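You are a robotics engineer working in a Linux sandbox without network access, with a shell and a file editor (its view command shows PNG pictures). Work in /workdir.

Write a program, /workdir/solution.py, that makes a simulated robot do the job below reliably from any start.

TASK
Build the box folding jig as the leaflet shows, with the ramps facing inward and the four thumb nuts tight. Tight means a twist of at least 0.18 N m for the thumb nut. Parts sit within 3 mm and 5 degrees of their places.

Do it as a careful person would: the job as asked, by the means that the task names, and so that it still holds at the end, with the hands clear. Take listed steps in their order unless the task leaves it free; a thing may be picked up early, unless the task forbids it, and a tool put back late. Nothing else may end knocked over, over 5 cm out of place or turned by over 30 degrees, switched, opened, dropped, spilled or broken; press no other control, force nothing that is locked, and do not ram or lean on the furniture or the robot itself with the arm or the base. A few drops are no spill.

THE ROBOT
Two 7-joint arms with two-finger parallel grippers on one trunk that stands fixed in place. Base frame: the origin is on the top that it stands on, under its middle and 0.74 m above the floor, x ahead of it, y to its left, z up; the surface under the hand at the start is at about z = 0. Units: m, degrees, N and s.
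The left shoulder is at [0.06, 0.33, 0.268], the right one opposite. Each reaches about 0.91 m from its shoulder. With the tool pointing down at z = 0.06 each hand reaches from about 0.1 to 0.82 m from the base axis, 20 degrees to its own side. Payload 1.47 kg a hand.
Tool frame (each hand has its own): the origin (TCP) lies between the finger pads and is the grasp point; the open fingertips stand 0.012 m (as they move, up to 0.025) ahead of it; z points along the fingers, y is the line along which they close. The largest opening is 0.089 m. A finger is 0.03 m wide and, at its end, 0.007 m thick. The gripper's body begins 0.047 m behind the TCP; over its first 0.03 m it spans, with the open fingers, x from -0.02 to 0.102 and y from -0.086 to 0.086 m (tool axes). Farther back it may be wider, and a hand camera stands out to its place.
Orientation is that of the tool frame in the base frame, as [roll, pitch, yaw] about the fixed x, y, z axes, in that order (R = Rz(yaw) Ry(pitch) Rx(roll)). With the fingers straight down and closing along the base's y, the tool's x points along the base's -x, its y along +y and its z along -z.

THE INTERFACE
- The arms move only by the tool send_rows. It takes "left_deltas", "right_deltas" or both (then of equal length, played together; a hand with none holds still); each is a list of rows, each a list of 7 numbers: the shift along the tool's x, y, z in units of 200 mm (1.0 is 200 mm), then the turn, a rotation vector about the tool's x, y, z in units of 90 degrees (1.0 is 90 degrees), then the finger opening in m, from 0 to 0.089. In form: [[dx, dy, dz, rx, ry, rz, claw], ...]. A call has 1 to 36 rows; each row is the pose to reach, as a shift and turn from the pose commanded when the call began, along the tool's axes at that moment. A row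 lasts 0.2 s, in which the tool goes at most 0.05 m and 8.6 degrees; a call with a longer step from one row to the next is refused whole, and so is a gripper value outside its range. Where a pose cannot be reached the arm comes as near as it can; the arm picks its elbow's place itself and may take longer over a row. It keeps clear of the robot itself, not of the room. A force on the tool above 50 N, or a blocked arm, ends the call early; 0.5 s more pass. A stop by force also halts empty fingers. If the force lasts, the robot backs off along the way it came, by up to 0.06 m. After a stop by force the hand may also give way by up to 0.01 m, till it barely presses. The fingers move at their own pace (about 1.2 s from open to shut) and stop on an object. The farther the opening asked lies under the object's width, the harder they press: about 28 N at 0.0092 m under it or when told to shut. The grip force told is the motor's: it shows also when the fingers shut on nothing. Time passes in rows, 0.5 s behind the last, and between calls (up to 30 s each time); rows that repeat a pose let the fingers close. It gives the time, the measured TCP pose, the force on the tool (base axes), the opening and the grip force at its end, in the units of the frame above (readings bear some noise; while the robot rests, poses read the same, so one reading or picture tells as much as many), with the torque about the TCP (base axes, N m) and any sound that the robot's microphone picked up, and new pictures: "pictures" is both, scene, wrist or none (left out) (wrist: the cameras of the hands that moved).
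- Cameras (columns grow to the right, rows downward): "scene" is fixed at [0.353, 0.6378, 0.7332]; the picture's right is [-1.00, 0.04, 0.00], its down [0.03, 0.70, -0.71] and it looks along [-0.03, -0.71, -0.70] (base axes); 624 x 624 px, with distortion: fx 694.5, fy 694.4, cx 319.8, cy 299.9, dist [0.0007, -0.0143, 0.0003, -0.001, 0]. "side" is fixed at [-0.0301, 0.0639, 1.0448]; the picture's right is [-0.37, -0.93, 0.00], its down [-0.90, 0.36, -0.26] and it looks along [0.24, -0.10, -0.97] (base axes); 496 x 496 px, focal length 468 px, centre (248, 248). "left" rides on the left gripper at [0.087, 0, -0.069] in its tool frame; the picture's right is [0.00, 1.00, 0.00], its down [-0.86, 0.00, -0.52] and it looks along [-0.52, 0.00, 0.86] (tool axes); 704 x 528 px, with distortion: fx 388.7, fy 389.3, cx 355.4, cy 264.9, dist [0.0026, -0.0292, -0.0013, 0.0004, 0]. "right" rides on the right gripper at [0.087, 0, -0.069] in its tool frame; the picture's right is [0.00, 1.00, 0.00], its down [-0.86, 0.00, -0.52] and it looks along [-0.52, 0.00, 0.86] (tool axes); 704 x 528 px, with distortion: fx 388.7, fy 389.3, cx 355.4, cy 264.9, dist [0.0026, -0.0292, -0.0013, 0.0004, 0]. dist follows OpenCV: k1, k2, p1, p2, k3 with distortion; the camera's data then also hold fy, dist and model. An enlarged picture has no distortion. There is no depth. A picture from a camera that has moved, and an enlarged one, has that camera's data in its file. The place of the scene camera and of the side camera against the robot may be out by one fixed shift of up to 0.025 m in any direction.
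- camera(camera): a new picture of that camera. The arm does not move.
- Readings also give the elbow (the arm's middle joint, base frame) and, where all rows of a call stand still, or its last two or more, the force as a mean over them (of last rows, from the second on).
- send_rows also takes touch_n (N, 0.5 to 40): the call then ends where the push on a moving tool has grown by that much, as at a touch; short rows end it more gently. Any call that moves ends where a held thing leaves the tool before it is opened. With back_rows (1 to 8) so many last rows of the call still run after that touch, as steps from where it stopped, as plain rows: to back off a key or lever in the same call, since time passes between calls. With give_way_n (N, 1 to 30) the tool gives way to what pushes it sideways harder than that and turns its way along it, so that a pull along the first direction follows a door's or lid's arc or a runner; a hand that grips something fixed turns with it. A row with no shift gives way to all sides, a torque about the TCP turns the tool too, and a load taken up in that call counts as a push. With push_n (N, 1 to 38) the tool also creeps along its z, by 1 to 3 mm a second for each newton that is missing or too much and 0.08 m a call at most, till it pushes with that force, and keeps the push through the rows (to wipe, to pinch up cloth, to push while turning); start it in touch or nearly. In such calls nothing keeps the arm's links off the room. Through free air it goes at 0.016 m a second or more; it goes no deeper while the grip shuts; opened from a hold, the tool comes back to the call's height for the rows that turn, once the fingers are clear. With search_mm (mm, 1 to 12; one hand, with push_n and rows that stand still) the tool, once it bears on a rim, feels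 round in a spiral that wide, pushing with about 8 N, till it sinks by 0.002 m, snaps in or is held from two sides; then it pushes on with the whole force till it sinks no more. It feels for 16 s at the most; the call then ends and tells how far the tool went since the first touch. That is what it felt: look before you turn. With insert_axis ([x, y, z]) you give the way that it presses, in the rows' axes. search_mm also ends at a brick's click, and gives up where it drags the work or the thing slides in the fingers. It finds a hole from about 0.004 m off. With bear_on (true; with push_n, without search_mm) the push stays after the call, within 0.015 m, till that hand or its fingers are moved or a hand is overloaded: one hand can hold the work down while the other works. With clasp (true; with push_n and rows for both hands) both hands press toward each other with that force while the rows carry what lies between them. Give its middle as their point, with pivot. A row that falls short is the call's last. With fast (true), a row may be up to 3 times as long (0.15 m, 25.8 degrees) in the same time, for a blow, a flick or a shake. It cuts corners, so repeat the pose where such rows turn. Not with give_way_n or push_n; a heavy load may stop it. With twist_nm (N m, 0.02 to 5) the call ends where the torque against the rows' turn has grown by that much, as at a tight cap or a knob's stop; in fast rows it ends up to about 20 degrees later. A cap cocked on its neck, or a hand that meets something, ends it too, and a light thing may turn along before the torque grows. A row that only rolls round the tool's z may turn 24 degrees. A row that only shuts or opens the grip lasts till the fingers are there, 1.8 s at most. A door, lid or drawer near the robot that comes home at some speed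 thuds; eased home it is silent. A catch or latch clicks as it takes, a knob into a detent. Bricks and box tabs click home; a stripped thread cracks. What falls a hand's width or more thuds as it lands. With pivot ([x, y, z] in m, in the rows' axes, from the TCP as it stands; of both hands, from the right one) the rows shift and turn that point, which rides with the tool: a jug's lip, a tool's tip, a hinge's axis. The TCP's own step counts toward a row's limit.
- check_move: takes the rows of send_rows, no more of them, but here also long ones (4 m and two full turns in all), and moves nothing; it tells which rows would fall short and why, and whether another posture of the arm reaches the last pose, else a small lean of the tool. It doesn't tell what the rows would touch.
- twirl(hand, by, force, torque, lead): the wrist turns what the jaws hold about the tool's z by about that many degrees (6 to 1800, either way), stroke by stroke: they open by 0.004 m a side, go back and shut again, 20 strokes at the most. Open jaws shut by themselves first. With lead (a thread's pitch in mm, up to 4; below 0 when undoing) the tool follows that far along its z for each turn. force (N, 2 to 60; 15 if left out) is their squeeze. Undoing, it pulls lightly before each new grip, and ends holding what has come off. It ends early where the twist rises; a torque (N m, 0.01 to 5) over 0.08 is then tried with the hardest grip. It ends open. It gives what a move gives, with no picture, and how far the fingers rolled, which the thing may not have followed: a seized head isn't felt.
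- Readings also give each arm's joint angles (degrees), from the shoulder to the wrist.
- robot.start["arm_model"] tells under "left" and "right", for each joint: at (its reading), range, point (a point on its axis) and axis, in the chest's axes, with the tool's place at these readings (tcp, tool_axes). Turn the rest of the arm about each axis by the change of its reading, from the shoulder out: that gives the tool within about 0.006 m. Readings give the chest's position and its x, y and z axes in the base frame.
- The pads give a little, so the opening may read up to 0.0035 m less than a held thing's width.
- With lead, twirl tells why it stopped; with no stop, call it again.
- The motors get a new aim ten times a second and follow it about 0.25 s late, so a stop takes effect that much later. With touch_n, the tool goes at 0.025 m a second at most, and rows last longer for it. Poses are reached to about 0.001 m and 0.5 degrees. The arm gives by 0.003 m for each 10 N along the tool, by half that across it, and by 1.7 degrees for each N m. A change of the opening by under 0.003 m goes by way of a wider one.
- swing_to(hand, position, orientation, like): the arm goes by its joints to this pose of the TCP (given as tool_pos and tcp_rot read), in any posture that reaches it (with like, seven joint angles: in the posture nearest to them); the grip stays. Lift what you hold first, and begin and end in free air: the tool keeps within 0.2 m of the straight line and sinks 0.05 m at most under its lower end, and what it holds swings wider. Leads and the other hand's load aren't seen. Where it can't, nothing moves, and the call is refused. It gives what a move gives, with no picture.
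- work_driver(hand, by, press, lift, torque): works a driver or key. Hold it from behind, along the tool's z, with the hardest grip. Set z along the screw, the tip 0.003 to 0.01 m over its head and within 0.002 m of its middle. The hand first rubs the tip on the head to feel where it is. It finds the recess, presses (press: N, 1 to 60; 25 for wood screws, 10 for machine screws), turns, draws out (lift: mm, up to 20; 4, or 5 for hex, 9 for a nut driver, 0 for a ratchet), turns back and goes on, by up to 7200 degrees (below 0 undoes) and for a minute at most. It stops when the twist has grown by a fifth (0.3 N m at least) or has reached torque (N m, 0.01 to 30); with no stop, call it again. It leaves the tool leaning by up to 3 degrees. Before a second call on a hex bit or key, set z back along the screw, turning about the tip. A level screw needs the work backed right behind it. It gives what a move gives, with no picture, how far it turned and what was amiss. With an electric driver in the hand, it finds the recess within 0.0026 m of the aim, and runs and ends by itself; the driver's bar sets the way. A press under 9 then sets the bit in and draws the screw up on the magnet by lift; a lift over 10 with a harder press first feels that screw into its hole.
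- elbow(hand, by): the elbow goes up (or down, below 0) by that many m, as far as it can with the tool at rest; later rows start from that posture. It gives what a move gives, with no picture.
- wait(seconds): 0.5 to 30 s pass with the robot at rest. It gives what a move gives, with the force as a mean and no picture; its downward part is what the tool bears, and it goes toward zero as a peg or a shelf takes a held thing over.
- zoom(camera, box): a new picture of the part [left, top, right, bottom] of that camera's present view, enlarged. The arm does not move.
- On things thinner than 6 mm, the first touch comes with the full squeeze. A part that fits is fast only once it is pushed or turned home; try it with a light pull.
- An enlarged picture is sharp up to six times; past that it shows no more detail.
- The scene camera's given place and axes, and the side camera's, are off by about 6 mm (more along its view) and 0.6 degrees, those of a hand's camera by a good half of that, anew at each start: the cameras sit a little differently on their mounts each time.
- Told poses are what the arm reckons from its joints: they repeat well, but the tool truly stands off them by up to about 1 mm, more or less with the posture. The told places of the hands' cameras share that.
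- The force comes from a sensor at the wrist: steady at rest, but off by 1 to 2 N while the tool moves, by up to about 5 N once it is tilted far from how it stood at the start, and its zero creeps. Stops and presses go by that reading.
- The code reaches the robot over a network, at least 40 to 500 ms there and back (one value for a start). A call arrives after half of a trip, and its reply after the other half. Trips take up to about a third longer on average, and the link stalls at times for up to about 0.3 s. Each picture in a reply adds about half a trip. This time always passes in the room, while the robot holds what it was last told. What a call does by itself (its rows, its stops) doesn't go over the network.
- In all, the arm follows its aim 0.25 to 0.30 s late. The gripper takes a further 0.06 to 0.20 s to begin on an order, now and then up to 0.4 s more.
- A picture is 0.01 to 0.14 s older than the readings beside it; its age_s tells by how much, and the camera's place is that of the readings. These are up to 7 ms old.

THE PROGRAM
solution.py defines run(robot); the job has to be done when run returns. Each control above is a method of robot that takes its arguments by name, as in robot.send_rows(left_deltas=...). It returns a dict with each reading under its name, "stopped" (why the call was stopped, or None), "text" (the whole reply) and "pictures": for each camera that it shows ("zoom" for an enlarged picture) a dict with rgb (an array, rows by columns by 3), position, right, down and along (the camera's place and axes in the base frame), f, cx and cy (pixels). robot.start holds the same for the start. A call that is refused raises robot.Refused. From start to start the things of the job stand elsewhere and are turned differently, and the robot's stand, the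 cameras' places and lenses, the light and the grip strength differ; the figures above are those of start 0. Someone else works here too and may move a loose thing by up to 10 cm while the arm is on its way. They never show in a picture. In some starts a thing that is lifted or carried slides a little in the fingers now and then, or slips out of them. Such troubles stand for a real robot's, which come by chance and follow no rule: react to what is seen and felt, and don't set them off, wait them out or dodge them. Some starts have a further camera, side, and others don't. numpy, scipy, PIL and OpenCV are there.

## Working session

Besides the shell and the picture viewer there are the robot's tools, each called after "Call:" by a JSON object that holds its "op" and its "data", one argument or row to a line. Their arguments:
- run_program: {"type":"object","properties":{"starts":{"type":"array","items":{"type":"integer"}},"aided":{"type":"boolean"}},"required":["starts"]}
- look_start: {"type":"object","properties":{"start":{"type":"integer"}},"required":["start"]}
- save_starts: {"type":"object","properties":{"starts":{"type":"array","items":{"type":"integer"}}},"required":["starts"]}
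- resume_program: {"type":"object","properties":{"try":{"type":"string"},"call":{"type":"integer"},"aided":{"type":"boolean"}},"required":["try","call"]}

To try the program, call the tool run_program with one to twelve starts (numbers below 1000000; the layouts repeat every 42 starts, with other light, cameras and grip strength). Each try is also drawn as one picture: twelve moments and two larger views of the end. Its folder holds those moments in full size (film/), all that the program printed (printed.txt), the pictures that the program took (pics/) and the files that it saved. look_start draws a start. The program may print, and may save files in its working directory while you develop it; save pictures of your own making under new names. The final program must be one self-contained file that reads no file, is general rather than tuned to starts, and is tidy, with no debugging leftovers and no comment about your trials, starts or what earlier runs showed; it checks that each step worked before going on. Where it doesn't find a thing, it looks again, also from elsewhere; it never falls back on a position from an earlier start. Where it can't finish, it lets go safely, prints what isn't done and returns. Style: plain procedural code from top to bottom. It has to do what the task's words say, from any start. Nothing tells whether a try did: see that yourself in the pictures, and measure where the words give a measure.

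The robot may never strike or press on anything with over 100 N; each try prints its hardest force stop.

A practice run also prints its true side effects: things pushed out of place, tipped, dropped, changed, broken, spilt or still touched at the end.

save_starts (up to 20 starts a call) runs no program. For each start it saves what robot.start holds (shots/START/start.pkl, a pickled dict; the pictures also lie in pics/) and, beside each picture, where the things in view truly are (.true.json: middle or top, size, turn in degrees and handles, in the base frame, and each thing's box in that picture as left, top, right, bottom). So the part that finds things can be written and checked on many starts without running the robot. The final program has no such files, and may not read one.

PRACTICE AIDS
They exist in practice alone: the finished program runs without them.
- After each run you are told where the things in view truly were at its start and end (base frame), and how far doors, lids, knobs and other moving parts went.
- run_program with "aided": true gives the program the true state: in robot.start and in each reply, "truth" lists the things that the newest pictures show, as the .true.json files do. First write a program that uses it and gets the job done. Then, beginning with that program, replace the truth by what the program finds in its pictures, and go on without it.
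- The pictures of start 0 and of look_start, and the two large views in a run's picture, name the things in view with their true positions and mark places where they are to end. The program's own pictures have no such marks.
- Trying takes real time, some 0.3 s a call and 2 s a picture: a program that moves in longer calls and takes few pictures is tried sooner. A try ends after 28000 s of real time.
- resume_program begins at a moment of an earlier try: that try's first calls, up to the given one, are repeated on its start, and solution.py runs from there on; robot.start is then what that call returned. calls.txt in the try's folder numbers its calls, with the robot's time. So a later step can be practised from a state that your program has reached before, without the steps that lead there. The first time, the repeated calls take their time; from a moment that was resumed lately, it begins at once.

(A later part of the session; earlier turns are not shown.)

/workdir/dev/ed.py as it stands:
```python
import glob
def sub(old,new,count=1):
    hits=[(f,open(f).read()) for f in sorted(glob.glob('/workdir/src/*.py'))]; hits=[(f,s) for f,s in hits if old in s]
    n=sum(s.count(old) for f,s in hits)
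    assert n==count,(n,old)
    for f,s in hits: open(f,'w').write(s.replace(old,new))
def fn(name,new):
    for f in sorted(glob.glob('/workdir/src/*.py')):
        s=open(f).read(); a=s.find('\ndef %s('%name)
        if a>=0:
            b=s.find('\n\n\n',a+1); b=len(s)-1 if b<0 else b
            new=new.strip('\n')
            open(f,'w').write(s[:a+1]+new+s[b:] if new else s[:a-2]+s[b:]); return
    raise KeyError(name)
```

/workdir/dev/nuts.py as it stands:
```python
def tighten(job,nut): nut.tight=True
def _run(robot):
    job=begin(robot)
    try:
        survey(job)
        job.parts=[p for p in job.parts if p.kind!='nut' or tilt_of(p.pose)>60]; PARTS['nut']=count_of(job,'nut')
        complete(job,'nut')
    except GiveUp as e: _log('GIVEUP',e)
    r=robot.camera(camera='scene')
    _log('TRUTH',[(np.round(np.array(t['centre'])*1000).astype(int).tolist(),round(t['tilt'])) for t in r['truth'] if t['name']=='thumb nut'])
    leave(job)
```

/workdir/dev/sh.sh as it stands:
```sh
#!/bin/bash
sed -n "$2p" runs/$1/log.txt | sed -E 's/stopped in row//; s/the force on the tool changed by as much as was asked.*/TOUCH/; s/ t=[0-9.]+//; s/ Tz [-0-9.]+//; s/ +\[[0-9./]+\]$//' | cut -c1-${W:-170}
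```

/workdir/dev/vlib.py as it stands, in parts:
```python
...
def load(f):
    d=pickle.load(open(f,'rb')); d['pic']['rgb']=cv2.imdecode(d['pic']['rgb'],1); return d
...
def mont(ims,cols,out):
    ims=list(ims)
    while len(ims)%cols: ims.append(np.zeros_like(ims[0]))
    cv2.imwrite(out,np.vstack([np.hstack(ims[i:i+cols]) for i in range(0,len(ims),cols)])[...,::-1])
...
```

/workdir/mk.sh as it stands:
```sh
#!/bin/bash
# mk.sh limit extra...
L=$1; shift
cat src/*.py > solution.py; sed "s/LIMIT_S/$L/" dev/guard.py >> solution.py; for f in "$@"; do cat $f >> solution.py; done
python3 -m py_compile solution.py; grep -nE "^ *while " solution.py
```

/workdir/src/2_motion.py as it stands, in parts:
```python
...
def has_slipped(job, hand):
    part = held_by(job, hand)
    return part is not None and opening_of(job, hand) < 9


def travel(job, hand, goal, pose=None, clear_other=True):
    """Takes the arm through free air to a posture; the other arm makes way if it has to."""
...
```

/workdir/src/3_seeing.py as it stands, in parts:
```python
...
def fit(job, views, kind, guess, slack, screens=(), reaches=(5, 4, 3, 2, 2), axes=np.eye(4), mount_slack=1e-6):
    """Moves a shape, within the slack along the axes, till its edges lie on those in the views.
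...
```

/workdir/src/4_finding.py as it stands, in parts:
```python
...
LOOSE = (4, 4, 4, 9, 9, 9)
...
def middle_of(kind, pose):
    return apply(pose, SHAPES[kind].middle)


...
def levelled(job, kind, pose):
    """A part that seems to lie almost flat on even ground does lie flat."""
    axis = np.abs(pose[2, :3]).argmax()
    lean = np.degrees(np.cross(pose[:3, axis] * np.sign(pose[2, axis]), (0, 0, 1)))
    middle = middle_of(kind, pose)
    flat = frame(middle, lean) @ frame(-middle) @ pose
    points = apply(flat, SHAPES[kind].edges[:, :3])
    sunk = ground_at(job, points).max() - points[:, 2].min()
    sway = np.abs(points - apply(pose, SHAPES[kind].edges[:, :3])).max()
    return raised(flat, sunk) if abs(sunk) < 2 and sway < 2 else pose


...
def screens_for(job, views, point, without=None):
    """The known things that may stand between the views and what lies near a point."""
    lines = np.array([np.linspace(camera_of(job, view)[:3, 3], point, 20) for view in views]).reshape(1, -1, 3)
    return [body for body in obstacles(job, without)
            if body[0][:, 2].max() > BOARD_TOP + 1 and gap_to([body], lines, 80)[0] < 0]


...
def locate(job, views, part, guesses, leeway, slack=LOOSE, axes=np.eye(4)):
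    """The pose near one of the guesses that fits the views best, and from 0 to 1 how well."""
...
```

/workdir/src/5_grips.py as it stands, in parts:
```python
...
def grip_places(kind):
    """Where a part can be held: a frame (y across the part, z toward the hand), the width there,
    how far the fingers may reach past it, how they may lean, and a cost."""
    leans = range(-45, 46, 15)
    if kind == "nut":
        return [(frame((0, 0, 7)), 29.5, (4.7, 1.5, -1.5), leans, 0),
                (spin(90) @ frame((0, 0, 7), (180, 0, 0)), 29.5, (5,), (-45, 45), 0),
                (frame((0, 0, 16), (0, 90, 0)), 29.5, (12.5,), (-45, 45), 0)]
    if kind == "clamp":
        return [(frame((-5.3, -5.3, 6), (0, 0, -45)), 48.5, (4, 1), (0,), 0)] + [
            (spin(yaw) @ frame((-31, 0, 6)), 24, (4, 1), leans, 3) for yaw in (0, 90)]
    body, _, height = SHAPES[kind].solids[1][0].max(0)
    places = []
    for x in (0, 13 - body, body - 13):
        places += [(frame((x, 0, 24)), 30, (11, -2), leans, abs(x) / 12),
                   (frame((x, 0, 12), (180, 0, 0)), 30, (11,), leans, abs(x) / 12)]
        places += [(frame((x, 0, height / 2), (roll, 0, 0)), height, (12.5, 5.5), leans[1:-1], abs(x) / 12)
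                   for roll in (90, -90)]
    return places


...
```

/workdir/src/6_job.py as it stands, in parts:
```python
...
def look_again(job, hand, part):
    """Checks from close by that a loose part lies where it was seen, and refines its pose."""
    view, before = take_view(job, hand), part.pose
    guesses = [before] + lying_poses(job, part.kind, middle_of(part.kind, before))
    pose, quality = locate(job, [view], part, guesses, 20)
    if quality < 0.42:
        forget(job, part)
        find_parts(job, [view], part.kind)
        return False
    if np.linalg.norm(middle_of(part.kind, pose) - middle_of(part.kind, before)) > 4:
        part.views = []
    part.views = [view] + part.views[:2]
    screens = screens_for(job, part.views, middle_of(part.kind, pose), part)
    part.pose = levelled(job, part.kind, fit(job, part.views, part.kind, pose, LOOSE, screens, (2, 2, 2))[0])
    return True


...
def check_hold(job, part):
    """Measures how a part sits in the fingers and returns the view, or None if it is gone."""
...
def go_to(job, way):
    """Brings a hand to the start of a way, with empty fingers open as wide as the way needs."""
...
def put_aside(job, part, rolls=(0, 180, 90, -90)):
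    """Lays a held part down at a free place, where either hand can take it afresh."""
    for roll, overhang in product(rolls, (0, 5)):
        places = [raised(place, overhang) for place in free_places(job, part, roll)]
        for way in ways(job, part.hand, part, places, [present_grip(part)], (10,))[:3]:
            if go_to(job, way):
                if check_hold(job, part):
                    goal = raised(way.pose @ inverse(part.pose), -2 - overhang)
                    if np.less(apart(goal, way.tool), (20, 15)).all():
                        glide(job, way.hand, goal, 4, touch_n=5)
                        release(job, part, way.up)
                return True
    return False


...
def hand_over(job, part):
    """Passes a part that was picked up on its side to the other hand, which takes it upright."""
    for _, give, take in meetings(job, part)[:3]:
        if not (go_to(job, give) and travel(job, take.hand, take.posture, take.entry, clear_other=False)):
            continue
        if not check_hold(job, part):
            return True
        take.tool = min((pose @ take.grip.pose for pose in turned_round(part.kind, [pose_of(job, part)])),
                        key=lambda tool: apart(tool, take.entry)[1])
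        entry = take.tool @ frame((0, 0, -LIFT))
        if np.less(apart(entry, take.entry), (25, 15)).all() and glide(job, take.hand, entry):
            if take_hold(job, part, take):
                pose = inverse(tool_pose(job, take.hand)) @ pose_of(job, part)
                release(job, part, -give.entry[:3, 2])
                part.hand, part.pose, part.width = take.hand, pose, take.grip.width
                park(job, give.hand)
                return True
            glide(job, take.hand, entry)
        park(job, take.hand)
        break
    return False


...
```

View /tmp/o3.png

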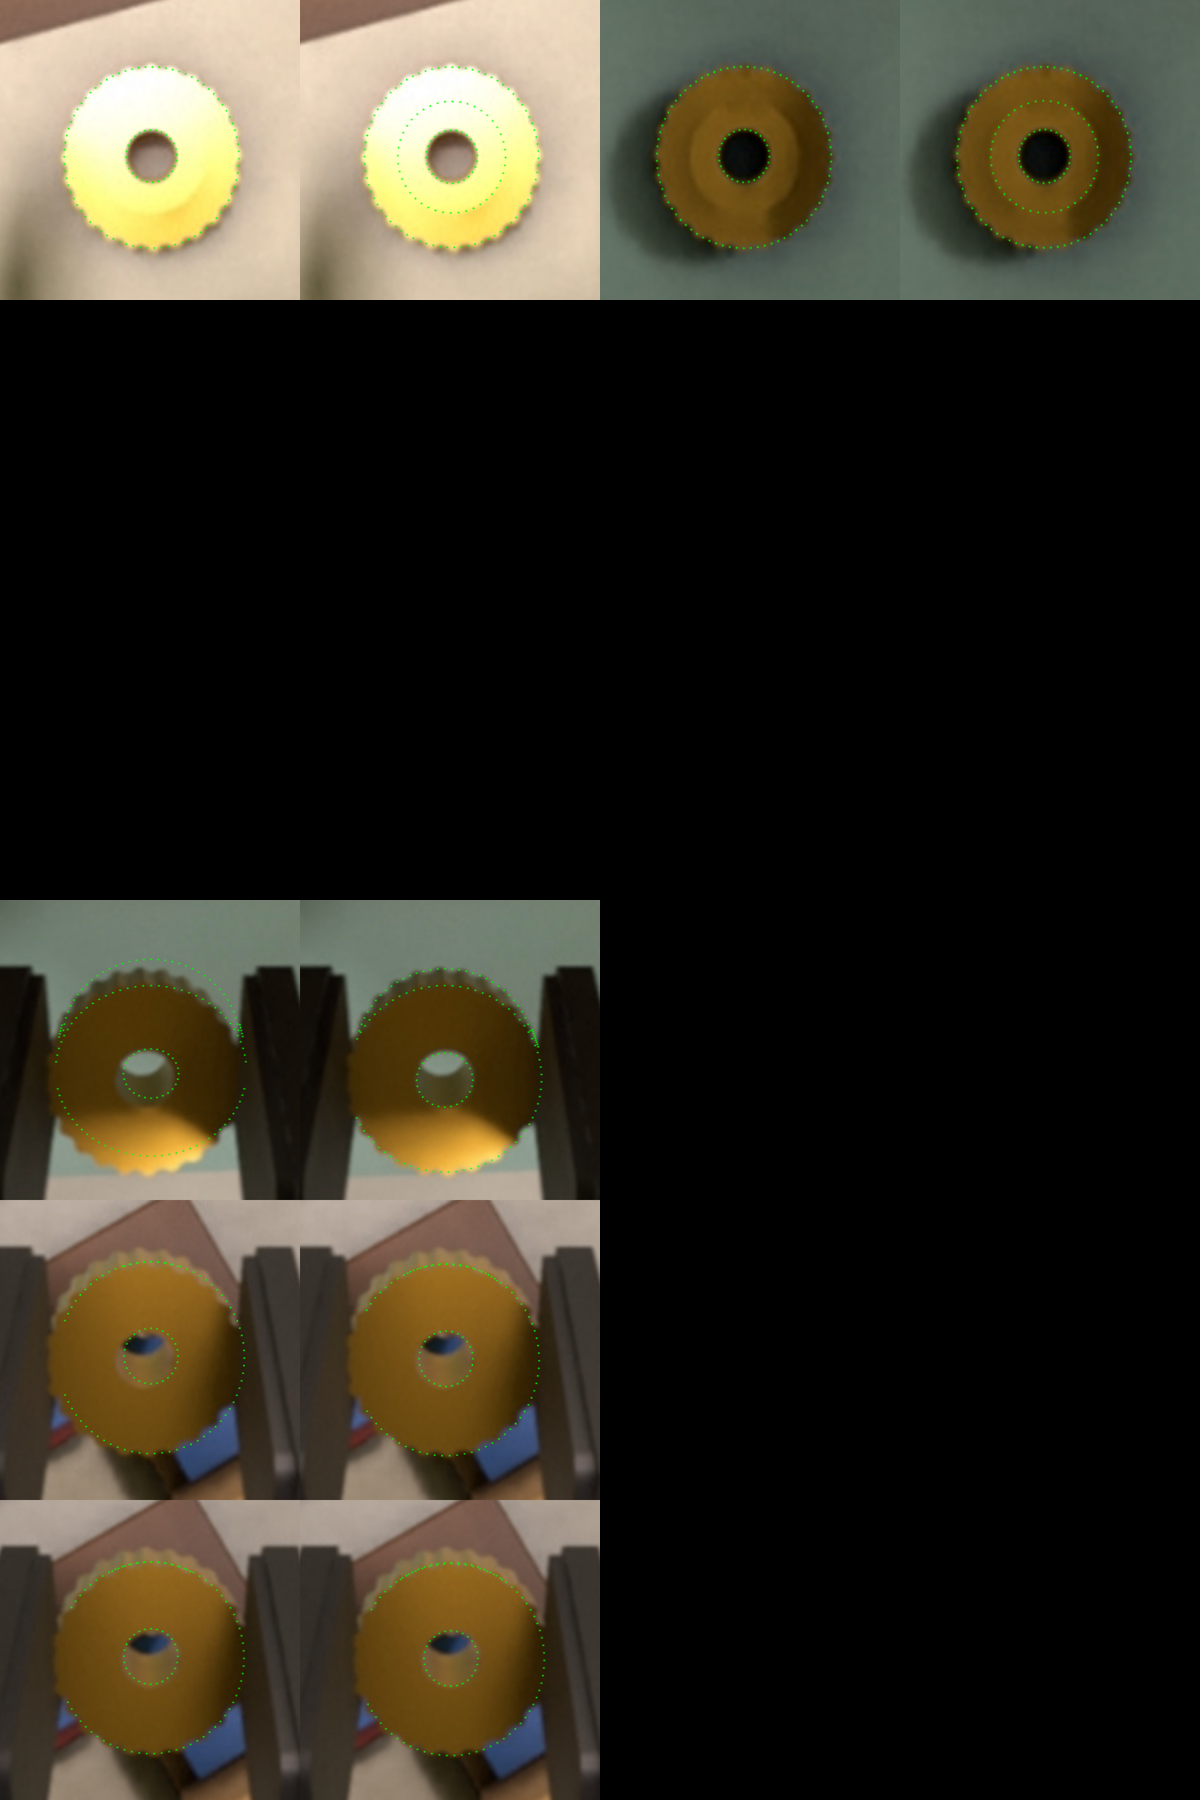

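```bash
cd /workdir && cat > /tmp/e.py <<'E'
import sys; sys.path.insert(0,'dev')
from ed import *
sub('if abs(sunk) < 2 and sway < 2 else pose','if abs(sunk) < 4 and sway < 2 else pose')
sub('''    screens = screens_for(job, part.views, middle_of(part.kind, pose), part)
    part.pose = levelled(job, part.kind, fit(job, part.views, part.kind, pose, LOOSE, screens, (2, 2, 2))[0])
''','''    if len(part.views) > 1:
        pose, _ = locate(job, part.views, part, [pose, before], 2)
    part.pose = levelled(job, part.kind, pose)
''')
sub('''            if go_to(job, way):
                if check_hold(job, part):
                    goal''','''            if go_to(job, way) or has_slipped(job, way.hand):
                if check_hold(job, part):
                    goal''')
sub('''        if not (go_to(job, give) and travel(job, take.hand, take.posture, take.entry, clear_other=False)):
            continue
''','''        met = go_to(job, give) and travel(job, take.hand, take.posture, take.entry, clear_other=False)
        if not met and not has_slipped(job, give.hand):
            continue
''')
sub('"""Passes a part that was picked up on its side to the other hand, which takes it upright."""','"""Passes a part that lay on its side or its top to the other hand, which takes it upright."""')
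E
python3 /tmp/e.py; ./mk.sh 900 dev/nuts.py
```

```text
(no output)
```

Call:
{"op": "resume_program", "data": {
  "try": "018_start2",
  "call": 206,
  "aided": true
}}

```text
start 2: the program ran to its end; ended at 715 s after 148 calls; force stops 0; side effects: jig clamp2 on the floor; jig nut1 was dropped, not set down; jig nut0 was dropped, not set down; jig short0 was dropped, not set down; jig nut2 was dropped, not set down; picture: runs/020_start2/film.png
truly, at the start (base frame, m): jig base middle [0.348, -0.27, 0.036], turned -90.0 degrees; long fence middle [0.47, -0.015, 0.034], turned -90.0 degrees; short fence middle [0.143, -0.023, 0.022], turned 112.0 degrees; long fence middle [0.37, 0.056, 0.034], turned -85.0 degrees; short fence middle [0.269, 0.045, 0.03], turned 96.0 degrees; corner clamp middle [0.451, -0.567, 0.014], turned 141.0 degrees; corner clamp middle [0.403, -0.463, 0.014], turned -56.0 degrees; corner clamp middle [0.127, -0.541, 0.006], turned -57.0 degrees; corner clamp middle [0.161, -0.18, 0.006], turned 134.0 degrees; thumb nut middle [0.622, -0.551, 0.007], turned -158.0 degrees; thumb nut middle [0.557, -0.521, 0.007], turned 140.0 degrees; thumb nut middle [0.344, -0.716, 0.007], turned 72.0 degrees; thumb nut middle [0.265, -0.685, 0.007], turned -29.0 degrees; fence board middle [0.368, -0.015, 0.004], turned -90.0 degrees; jig leaflet middle [0.615, -0.257, 0.133], turned -91.0 degrees; clamp board middle [0.368, -0.525, 0.004], turned -90.0 degrees
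truly, at the end (base frame, m): jig base middle [0.348, -0.27, 0.036], turned -90.0 degrees; long fence middle [0.471, -0.014, 0.034], turned -90.0 degrees; short fence middle [0.155, -0.041, 0.022], turned 116.0 degrees; long fence middle [0.37, 0.056, 0.034], turned -85.0 degrees; short fence middle [0.269, 0.045, 0.03], turned 96.0 degrees; corner clamp middle [0.434, -0.52, 0.014], turned -170.0 degrees; corner clamp middle [0.404, -0.462, 0.014], turned -56.0 degrees; corner clamp middle [-0.263, -0.267, -0.734], turned 145.0 degrees; corner clamp middle [0.161, -0.18, 0.006], turned 134.0 degrees; thumb nut middle [0.715, -0.509, 0.007], turned 118.0 degrees; thumb nut middle [0.727, -0.472, 0.007], turned 58.0 degrees; thumb nut middle [0.266, -0.169, 0.071], turned 89.0 degrees; thumb nut middle [0.429, -0.371, 0.071], turned -83.0 degrees; clamp board middle [0.368, -0.523, 0.004], turned -91.0 degrees
```

```bash
cd /workdir; R=$(ls -d runs/020*); grep -vE "^#[0-9]+ (cam|swing|send)" $R/log.txt | sed -n '/< survey/,$p' | grep -v "fit base" | cut -c1-150 | head -70; grep -o "nu\[.*" <(grep "< survey" $R/log.txt)
```

```text
  < survey base [ 348.9 -270.8   -0. ] 90.0 [array([ 0.5,  5.1, -2.7, -0. ,  0.2,  0. ]), array([ 1.7,  0.1,  4.1,  0.1, -0.3,  0. ])]sh[156.5 -41.6  
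> pick_up nu[ 126.9 -774.1   14.5] y-88 t90 right cost 16.2 grip 4.5
  < locate nu loose q0.87 [-1.3 -0.1 -0.6 -0.4  0.5 -0. ]
  < look_again nu[ 127.5 -773.7   14.5] y-88 t90
  < hold SLIPPED
> search SEARCH ('nut', 1)
  < locate nu loose q0.41 [ 7.5  0.8  7.1 -7.2  5.9 -0.1]
  < locate nu loose q0.48 [ 23.4  -1.9  14.4  55.6 -60.  -78.7]
  < locate nu loose q0.74 [-1.2  0.2 -2.9  1.7  1.9  0. ]
  < locate nu loose q0.78 [ 10.   -1.4  13.1  69.3 -62.5 -67.2]
> pick_up nu[ 126.9 -770.4   14.5] y-85 t90 right cost 14.6 grip 4.5
  < locate nu loose q0.87 [-0.  -0.3 -0.6  0.3  0.4  0. ]
  < look_again nu[ 127.3 -770.4   14.5] y-84 t90
  < hold q0.80 [0.5 0.1 1. ] 0.5
> fit_in_place nu[ 127.7 -770.5   84.2] y123 t90 in r
  < hold q0.84 [-0.7  0.8  0.7] 0.4
  < hold q0.84 [ 0.   0.1 -0.3] 0.7
  < sink_onto ok [-2.1 -1.3 -0.8]
  < hold q0.82 [-0.2  0.2 -0. ] 0.7
  < locate nu seat q0.81 [ 0.1  0.  -0.2 -0.1 -0.1  0. ]
> pick_up nu[ 272.3 -779.9    7. ] y0 t0 right cost 1.0 grip 0.0
  < locate nu loose q0.82 [  0.9   0.5  14.7 179.6  -0.   -2.2]
  < look_again nu[ 272.8 -779.6    7. ] y0 t180
  < hold q0.79 [ 0.   0.3 -1.5] 0.5
> put_aside nu[ 272.2 -778.9   78.2] y-150 t180 in r
> hand_over nu[ 272.2 -778.9   78.2] y-150 t180 in r
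  < travel NOTRAVEL right [ 84. -39.   7. 164. -70.  70. -80.]
  < hold SLIPPED
> search SEARCH ('nut', 3)
  < locate nu loose q0.73 [  1.1   1.7  11.6 178.3   0.   -2.8]
  < locate nu loose q0.73 [  1.6   1.5  10.6 177.9   0.   -3.7]
  < locate nu loose q0.61 [ -1.1  -4.3  14.1 168.9   0.    6.5]
> pick_up nu[ 374.4 -688.9    7. ] y-0 t0 right cost 0.9 grip 0.0
  < locate nu loose q0.84 [ 0.7  0.3  1.   0.1  0.8 -0. ]
  < look_again nu[ 374.5 -688.2    7. ] y-0 t0
  < hold q0.84 [ 0.1  0.9 -0. ] 0.4
> fit_in_place nu[ 374.4 -688.6   77.2] y135 t1 in r
  < hold q0.87 [ 0.2  0.4 -0.4] 0.5
  < hold q0.87 [-0.4 -0.1 -0.5] 0.2
  < sink_onto ok [0.  0.  0.2]
  < hold q0.85 [ 0.1 -0.4 -0.3] 1.2
  < locate nu seat q0.83 [-0.  -0.2  0.7 -0.2 -1.1 -0. ]
> search SEARCH ('nut', 3)
  < locate nu loose q0.73 [  1.    1.7  11.6 178.3   0.   -2.4]
  < locate nu loose q0.71 [  1.1   1.2  11.4 177.9   0.   -4. ]
  < locate nu loose q0.62 [ -0.7  -5.   14.1 169.    0.    7. ]
GIVEUP no hand can get hold of a nut
TRUTH [([715, -509, 7], 180), ([727, -472, 7], 180), ([266, -169, 71], 0), ([429, -371, 71], 0)]
END 241
nu[ 730.2 -471.9    7. ] y0 t180 q0.74; nu[ 717.9 -509.8    7. ] y0 t180 q0.71; nu[ 272.4 -780.1    2.6] y-0 t5 q0.63; nu[ 126.9 -774.1   14.5] y-88 t90 q0.71
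```

```bash
cd /workdir && R=runs/020_start2; grep -B7 "hold SLIPPED" $R/log.txt | sed -E 's/ t=[0-9.]+//; s/ Tz [-0-9.]+//; s/ +\[[0-9./]+\]$//' | cut -c1-260; grep -h -B3 "hold SLIPPED" runs/016_*/log.txt runs/018_start2/log.txt | sed -E 's/ t=[0-9.]+//; s/ Tz [-0-9.]+//; s/ +\[[0-9./]+\]$//' | cut -c1-230
```

```text
  < look_again nu[ 127.5 -773.7   14.5] y-88 t90
#39 send_ r [111.7, -774.6, 100.1] [180.0, -45.0, 1.9] F [-0.2, 0.1, 0.5] w 45.6
#40 send_ r [111.3, -774.5, 30.3] [-179.9, -45.1, 1.9] F [-0.2, 0.3, 0.7] w 45.6
#41 send_ r [111.3, -774.4, 30.5] [-179.9, -45.1, 1.9] F [-0.1, 0.5, 0.9] w 30.0
#42 send_ r [111.7, -774.5, 100.3] [-180.0, -45.1, 1.9] F [-0.2, 0.4, 0.5] w 0.0  !['stopped in row 5 (right hand): the held thing left the tool; the commanded pose is now the measured one']
#43 send_ r [111.2, -774.4, 149.9] [-180.0, -45.0, 1.9] F [0.2, 0.1, 0.8] w 0.0
#44 send_ r [111.3, -774.5, 149.7] [-180.0, -45.1, 1.9] F [0.1, 0.1, 0.6] w 28.8
  < hold SLIPPED
--
  < hold q0.79 [ 0.   0.3 -1.5] 0.5
> put_aside nu[ 272.2 -778.9   78.2] y-150 t180 in r
> hand_over nu[ 272.2 -778.9   78.2] y-150 t180 in r
#83 swing r [457.8, -531.7, 102.5] [158.4, -24.0, 19.2] F [0.3, -0.3, 0.5] w 0.0 q [-36, 0, 1, 157, -30, -10, -18] off 10 !['stopped (right hand): the held thing left the tool; the commanded pose is now the measured one']
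  < travel NOTRAVEL right [ 84. -39.   7. 164. -70.  70. -80.]
#84 send_ r [457.6, -531.9, 102.3] [158.4, -24.0, 19.2] F [0.1, -0.2, 0.6] w 0.0  !['stopped in row 1 (right hand): the held thing left the tool; the commanded pose is now the measured one']
#85 send_ r [457.7, -531.9, 102.3] [158.4, -24.0, 19.2] F [0.1, -0.1, 0.5] w 28.8
  < hold SLIPPED
  < travel NOTRAVEL right [-13. -55.   1. 169.   1.  66.  33.]
#419 send_ r [270.0, -367.5, 163.8] [-179.3, 0.4, -45.7] F [0.1, 0.5, 0.0] w 0.0
#420 send_ r [269.9, -367.5, 163.7] [-179.3, 0.4, -45.7] F [0.1, 0.3, 0.2] w 88.8
  < hold SLIPPED
--
#84 send_ l [235.9, 371.7, 119.0] [-179.9, -14.8, -135.9] F [0.1, 0.2, -0.3] w 0.0
#85 send_ l [236.2, 371.7, 119.4] [-179.9, -14.8, -136.0] F [0.3, 0.1, 0.1] w 0.0  !['stopped in row 1 (left hand): the held thing left the tool; the commanded pose is now the measured one']
#86 send_ l [235.9, 371.6, 119.0] [-179.9, -14.8, -136.0] F [0.2, 0.1, 0.0] w 88.7
  < hold SLIPPED
--
#93 send_ l [398.7, 457.8, 116.2] [180.0, -0.1, -91.2] F [0.3, 0.3, 0.0] w 0.0  !['stopped in row 5 (left hand): the held thing left the tool; the commanded pose is now the measured one']
#94 send_ l [399.1, 457.4, 150.2] [180.0, -0.1, -91.2] F [0.4, 0.2, -0.2] w 0.0
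#95 send_ l [399.1, 457.5, 149.9] [180.0, -0.1, -91.2] F [0.3, 0.1, -0.1] w 88.7
  < hold SLIPPED
--
#195 send_ l [469.6, -15.6, 116.1] [180.0, 0.0, -90.2] F [-0.4, -0.2, -0.4] w 0.0
#196 send_ l [469.0, -15.1, 114.7] [179.9, 0.1, -90.2] F [-1.0, -0.2, -1.1] w 0.0  !['stopped in row 1 (left hand): the held thing left the tool; the commanded pose is now the measured one']
#197 send_ l [469.1, -15.2, 115.8] [180.0, 0.1, -90.2] F [-0.5, 0.1, -0.4] w 30.0
  < hold SLIPPED
```

```bash
cd /workdir && R=runs/020_start2; grep -A5 "look_again nu\[ 127.3" $R/log.txt | cut -c1-120;  grep -A5 "look_again nu\[ 272.8" $R/log.txt | cut -c1-120; python3 - <<'E'
import sys; sys.path.insert(0,'/workdir/dev')
from vlib import *
ims=[]
for f in sorted(glob.glob('runs/020_start2/v*.pkl')):
    d=load(f); n=int(f[-8:-4])
    if 37<n<83: print(n,[(t['centre'],t['yaw'],t['tilt']) for t in d['truth'] if t['name']=='thumb nut' and t['centre'][0]<.3 and t['centre'][1]<-.6])
    if 37<n<83 and any(p.hand for p in d['job']['parts']) : ims.append(d['pic']['rgb'][200:528,200:500])
mont([ims[0],ims[-1]],2,'/tmp/o.png')
E
```

```text
  < look_again nu[ 127.3 -770.4   14.5] y-84 t90
#53 send_ r t=532.6 [110.2, -771.9, 99.8] [179.7, -44.8, 6.0] F [0.1, 0.0, 0.5] Tz 0.02 w 45.6   [89]
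#54 send_ r t=536.4 [110.5, -771.8, 30.0] [179.7, -44.8, 6.0] F [-0.4, 0.0, 0.4] Tz 0.01 w 45.6   [91]
#55 send_ r t=538.2 [110.5, -771.8, 29.9] [179.7, -44.8, 6.0] F [-0.4, 0.0, 0.4] Tz -0.01 w 29.1   [92]
#56 send_ r t=540.0 [110.3, -772.1, 100.2] [179.7, -44.8, 6.0] F [0.0, 0.5, -0.4] Tz -0.04 w 29.1   [93]
#57 camera right [0.9/94]
  < look_again nu[ 272.8 -779.6    7. ] y0 t180
#78 swing r t=584.8 [268.5, -773.6, 100.1] [-180.0, -44.8, -60.1] F [0.3, -0.3, 0.5] Tz -0.03 w 45.3 q [-60, 14, -11, 15
#79 send_ r t=588.5 [269.4, -773.9, 29.9] [-179.9, -44.8, -60.1] F [0.7, -0.2, 0.7] Tz -0.05 w 45.3   [138]
#80 send_ r t=590.3 [269.3, -773.8, 30.1] [-179.8, -44.8, -60.2] F [0.7, -0.2, 1.0] Tz -0.04 w 29.1   [139]
#81 send_ r t=592.0 [269.2, -773.3, 100.2] [-179.9, -44.8, -60.1] F [1.1, -0.1, 0.0] Tz -0.09 w 29.1   [140]
#82 camera right [0.9/141]
38 [([0.128, -0.772, 0.015], 92.0, 90), ([0.272, -0.778, 0.007], 42.0, 180)]
47 [([0.128, -0.769, 0.015], 96.0, 90), ([0.272, -0.778, 0.007], 42.0, 180)]
49 [([0.128, -0.769, 0.015], 96.0, 90), ([0.272, -0.778, 0.007], 42.0, 180)]
52 [([0.128, -0.769, 0.015], 96.0, 90), ([0.272, -0.778, 0.007], 42.0, 180)]
57 [([0.128, -0.77, 0.085], 96.0, 90), ([0.272, -0.778, 0.007], 42.0, 180)]
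65 [([0.272, -0.778, 0.007], 42.0, 180)]
67 [([0.272, -0.778, 0.007], 42.0, 180)]
70 [([0.272, -0.778, 0.007], 42.0, 180)]
73 [([0.272, -0.778, 0.007], 42.0, 180)]
77 [([0.272, -0.778, 0.007], 42.0, 180)]
82 [([0.271, -0.778, 0.077], 42.0, 180)]
```

View /tmp/o.png

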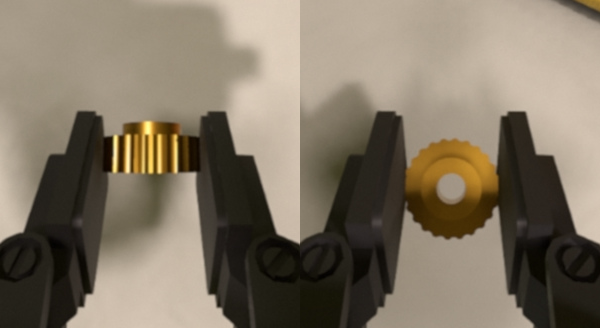

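```bash
cd /workdir && python3 - <<'E'
import sys; sys.path.insert(0,'dev')
from ed import *
sub('29.5, (5,), (-45, 45), 0)','29.5, (5.8,), (-45, 45), 0)')
sub('29.5, (12.5,), (-45, 45), 0)','29.5, (13,), (-45, 45), 0)')
E
./mk.sh 3600; df -h /workdir | tail -1
```

```text
/dev/vda        252G  2.9G   79G   4% /
```

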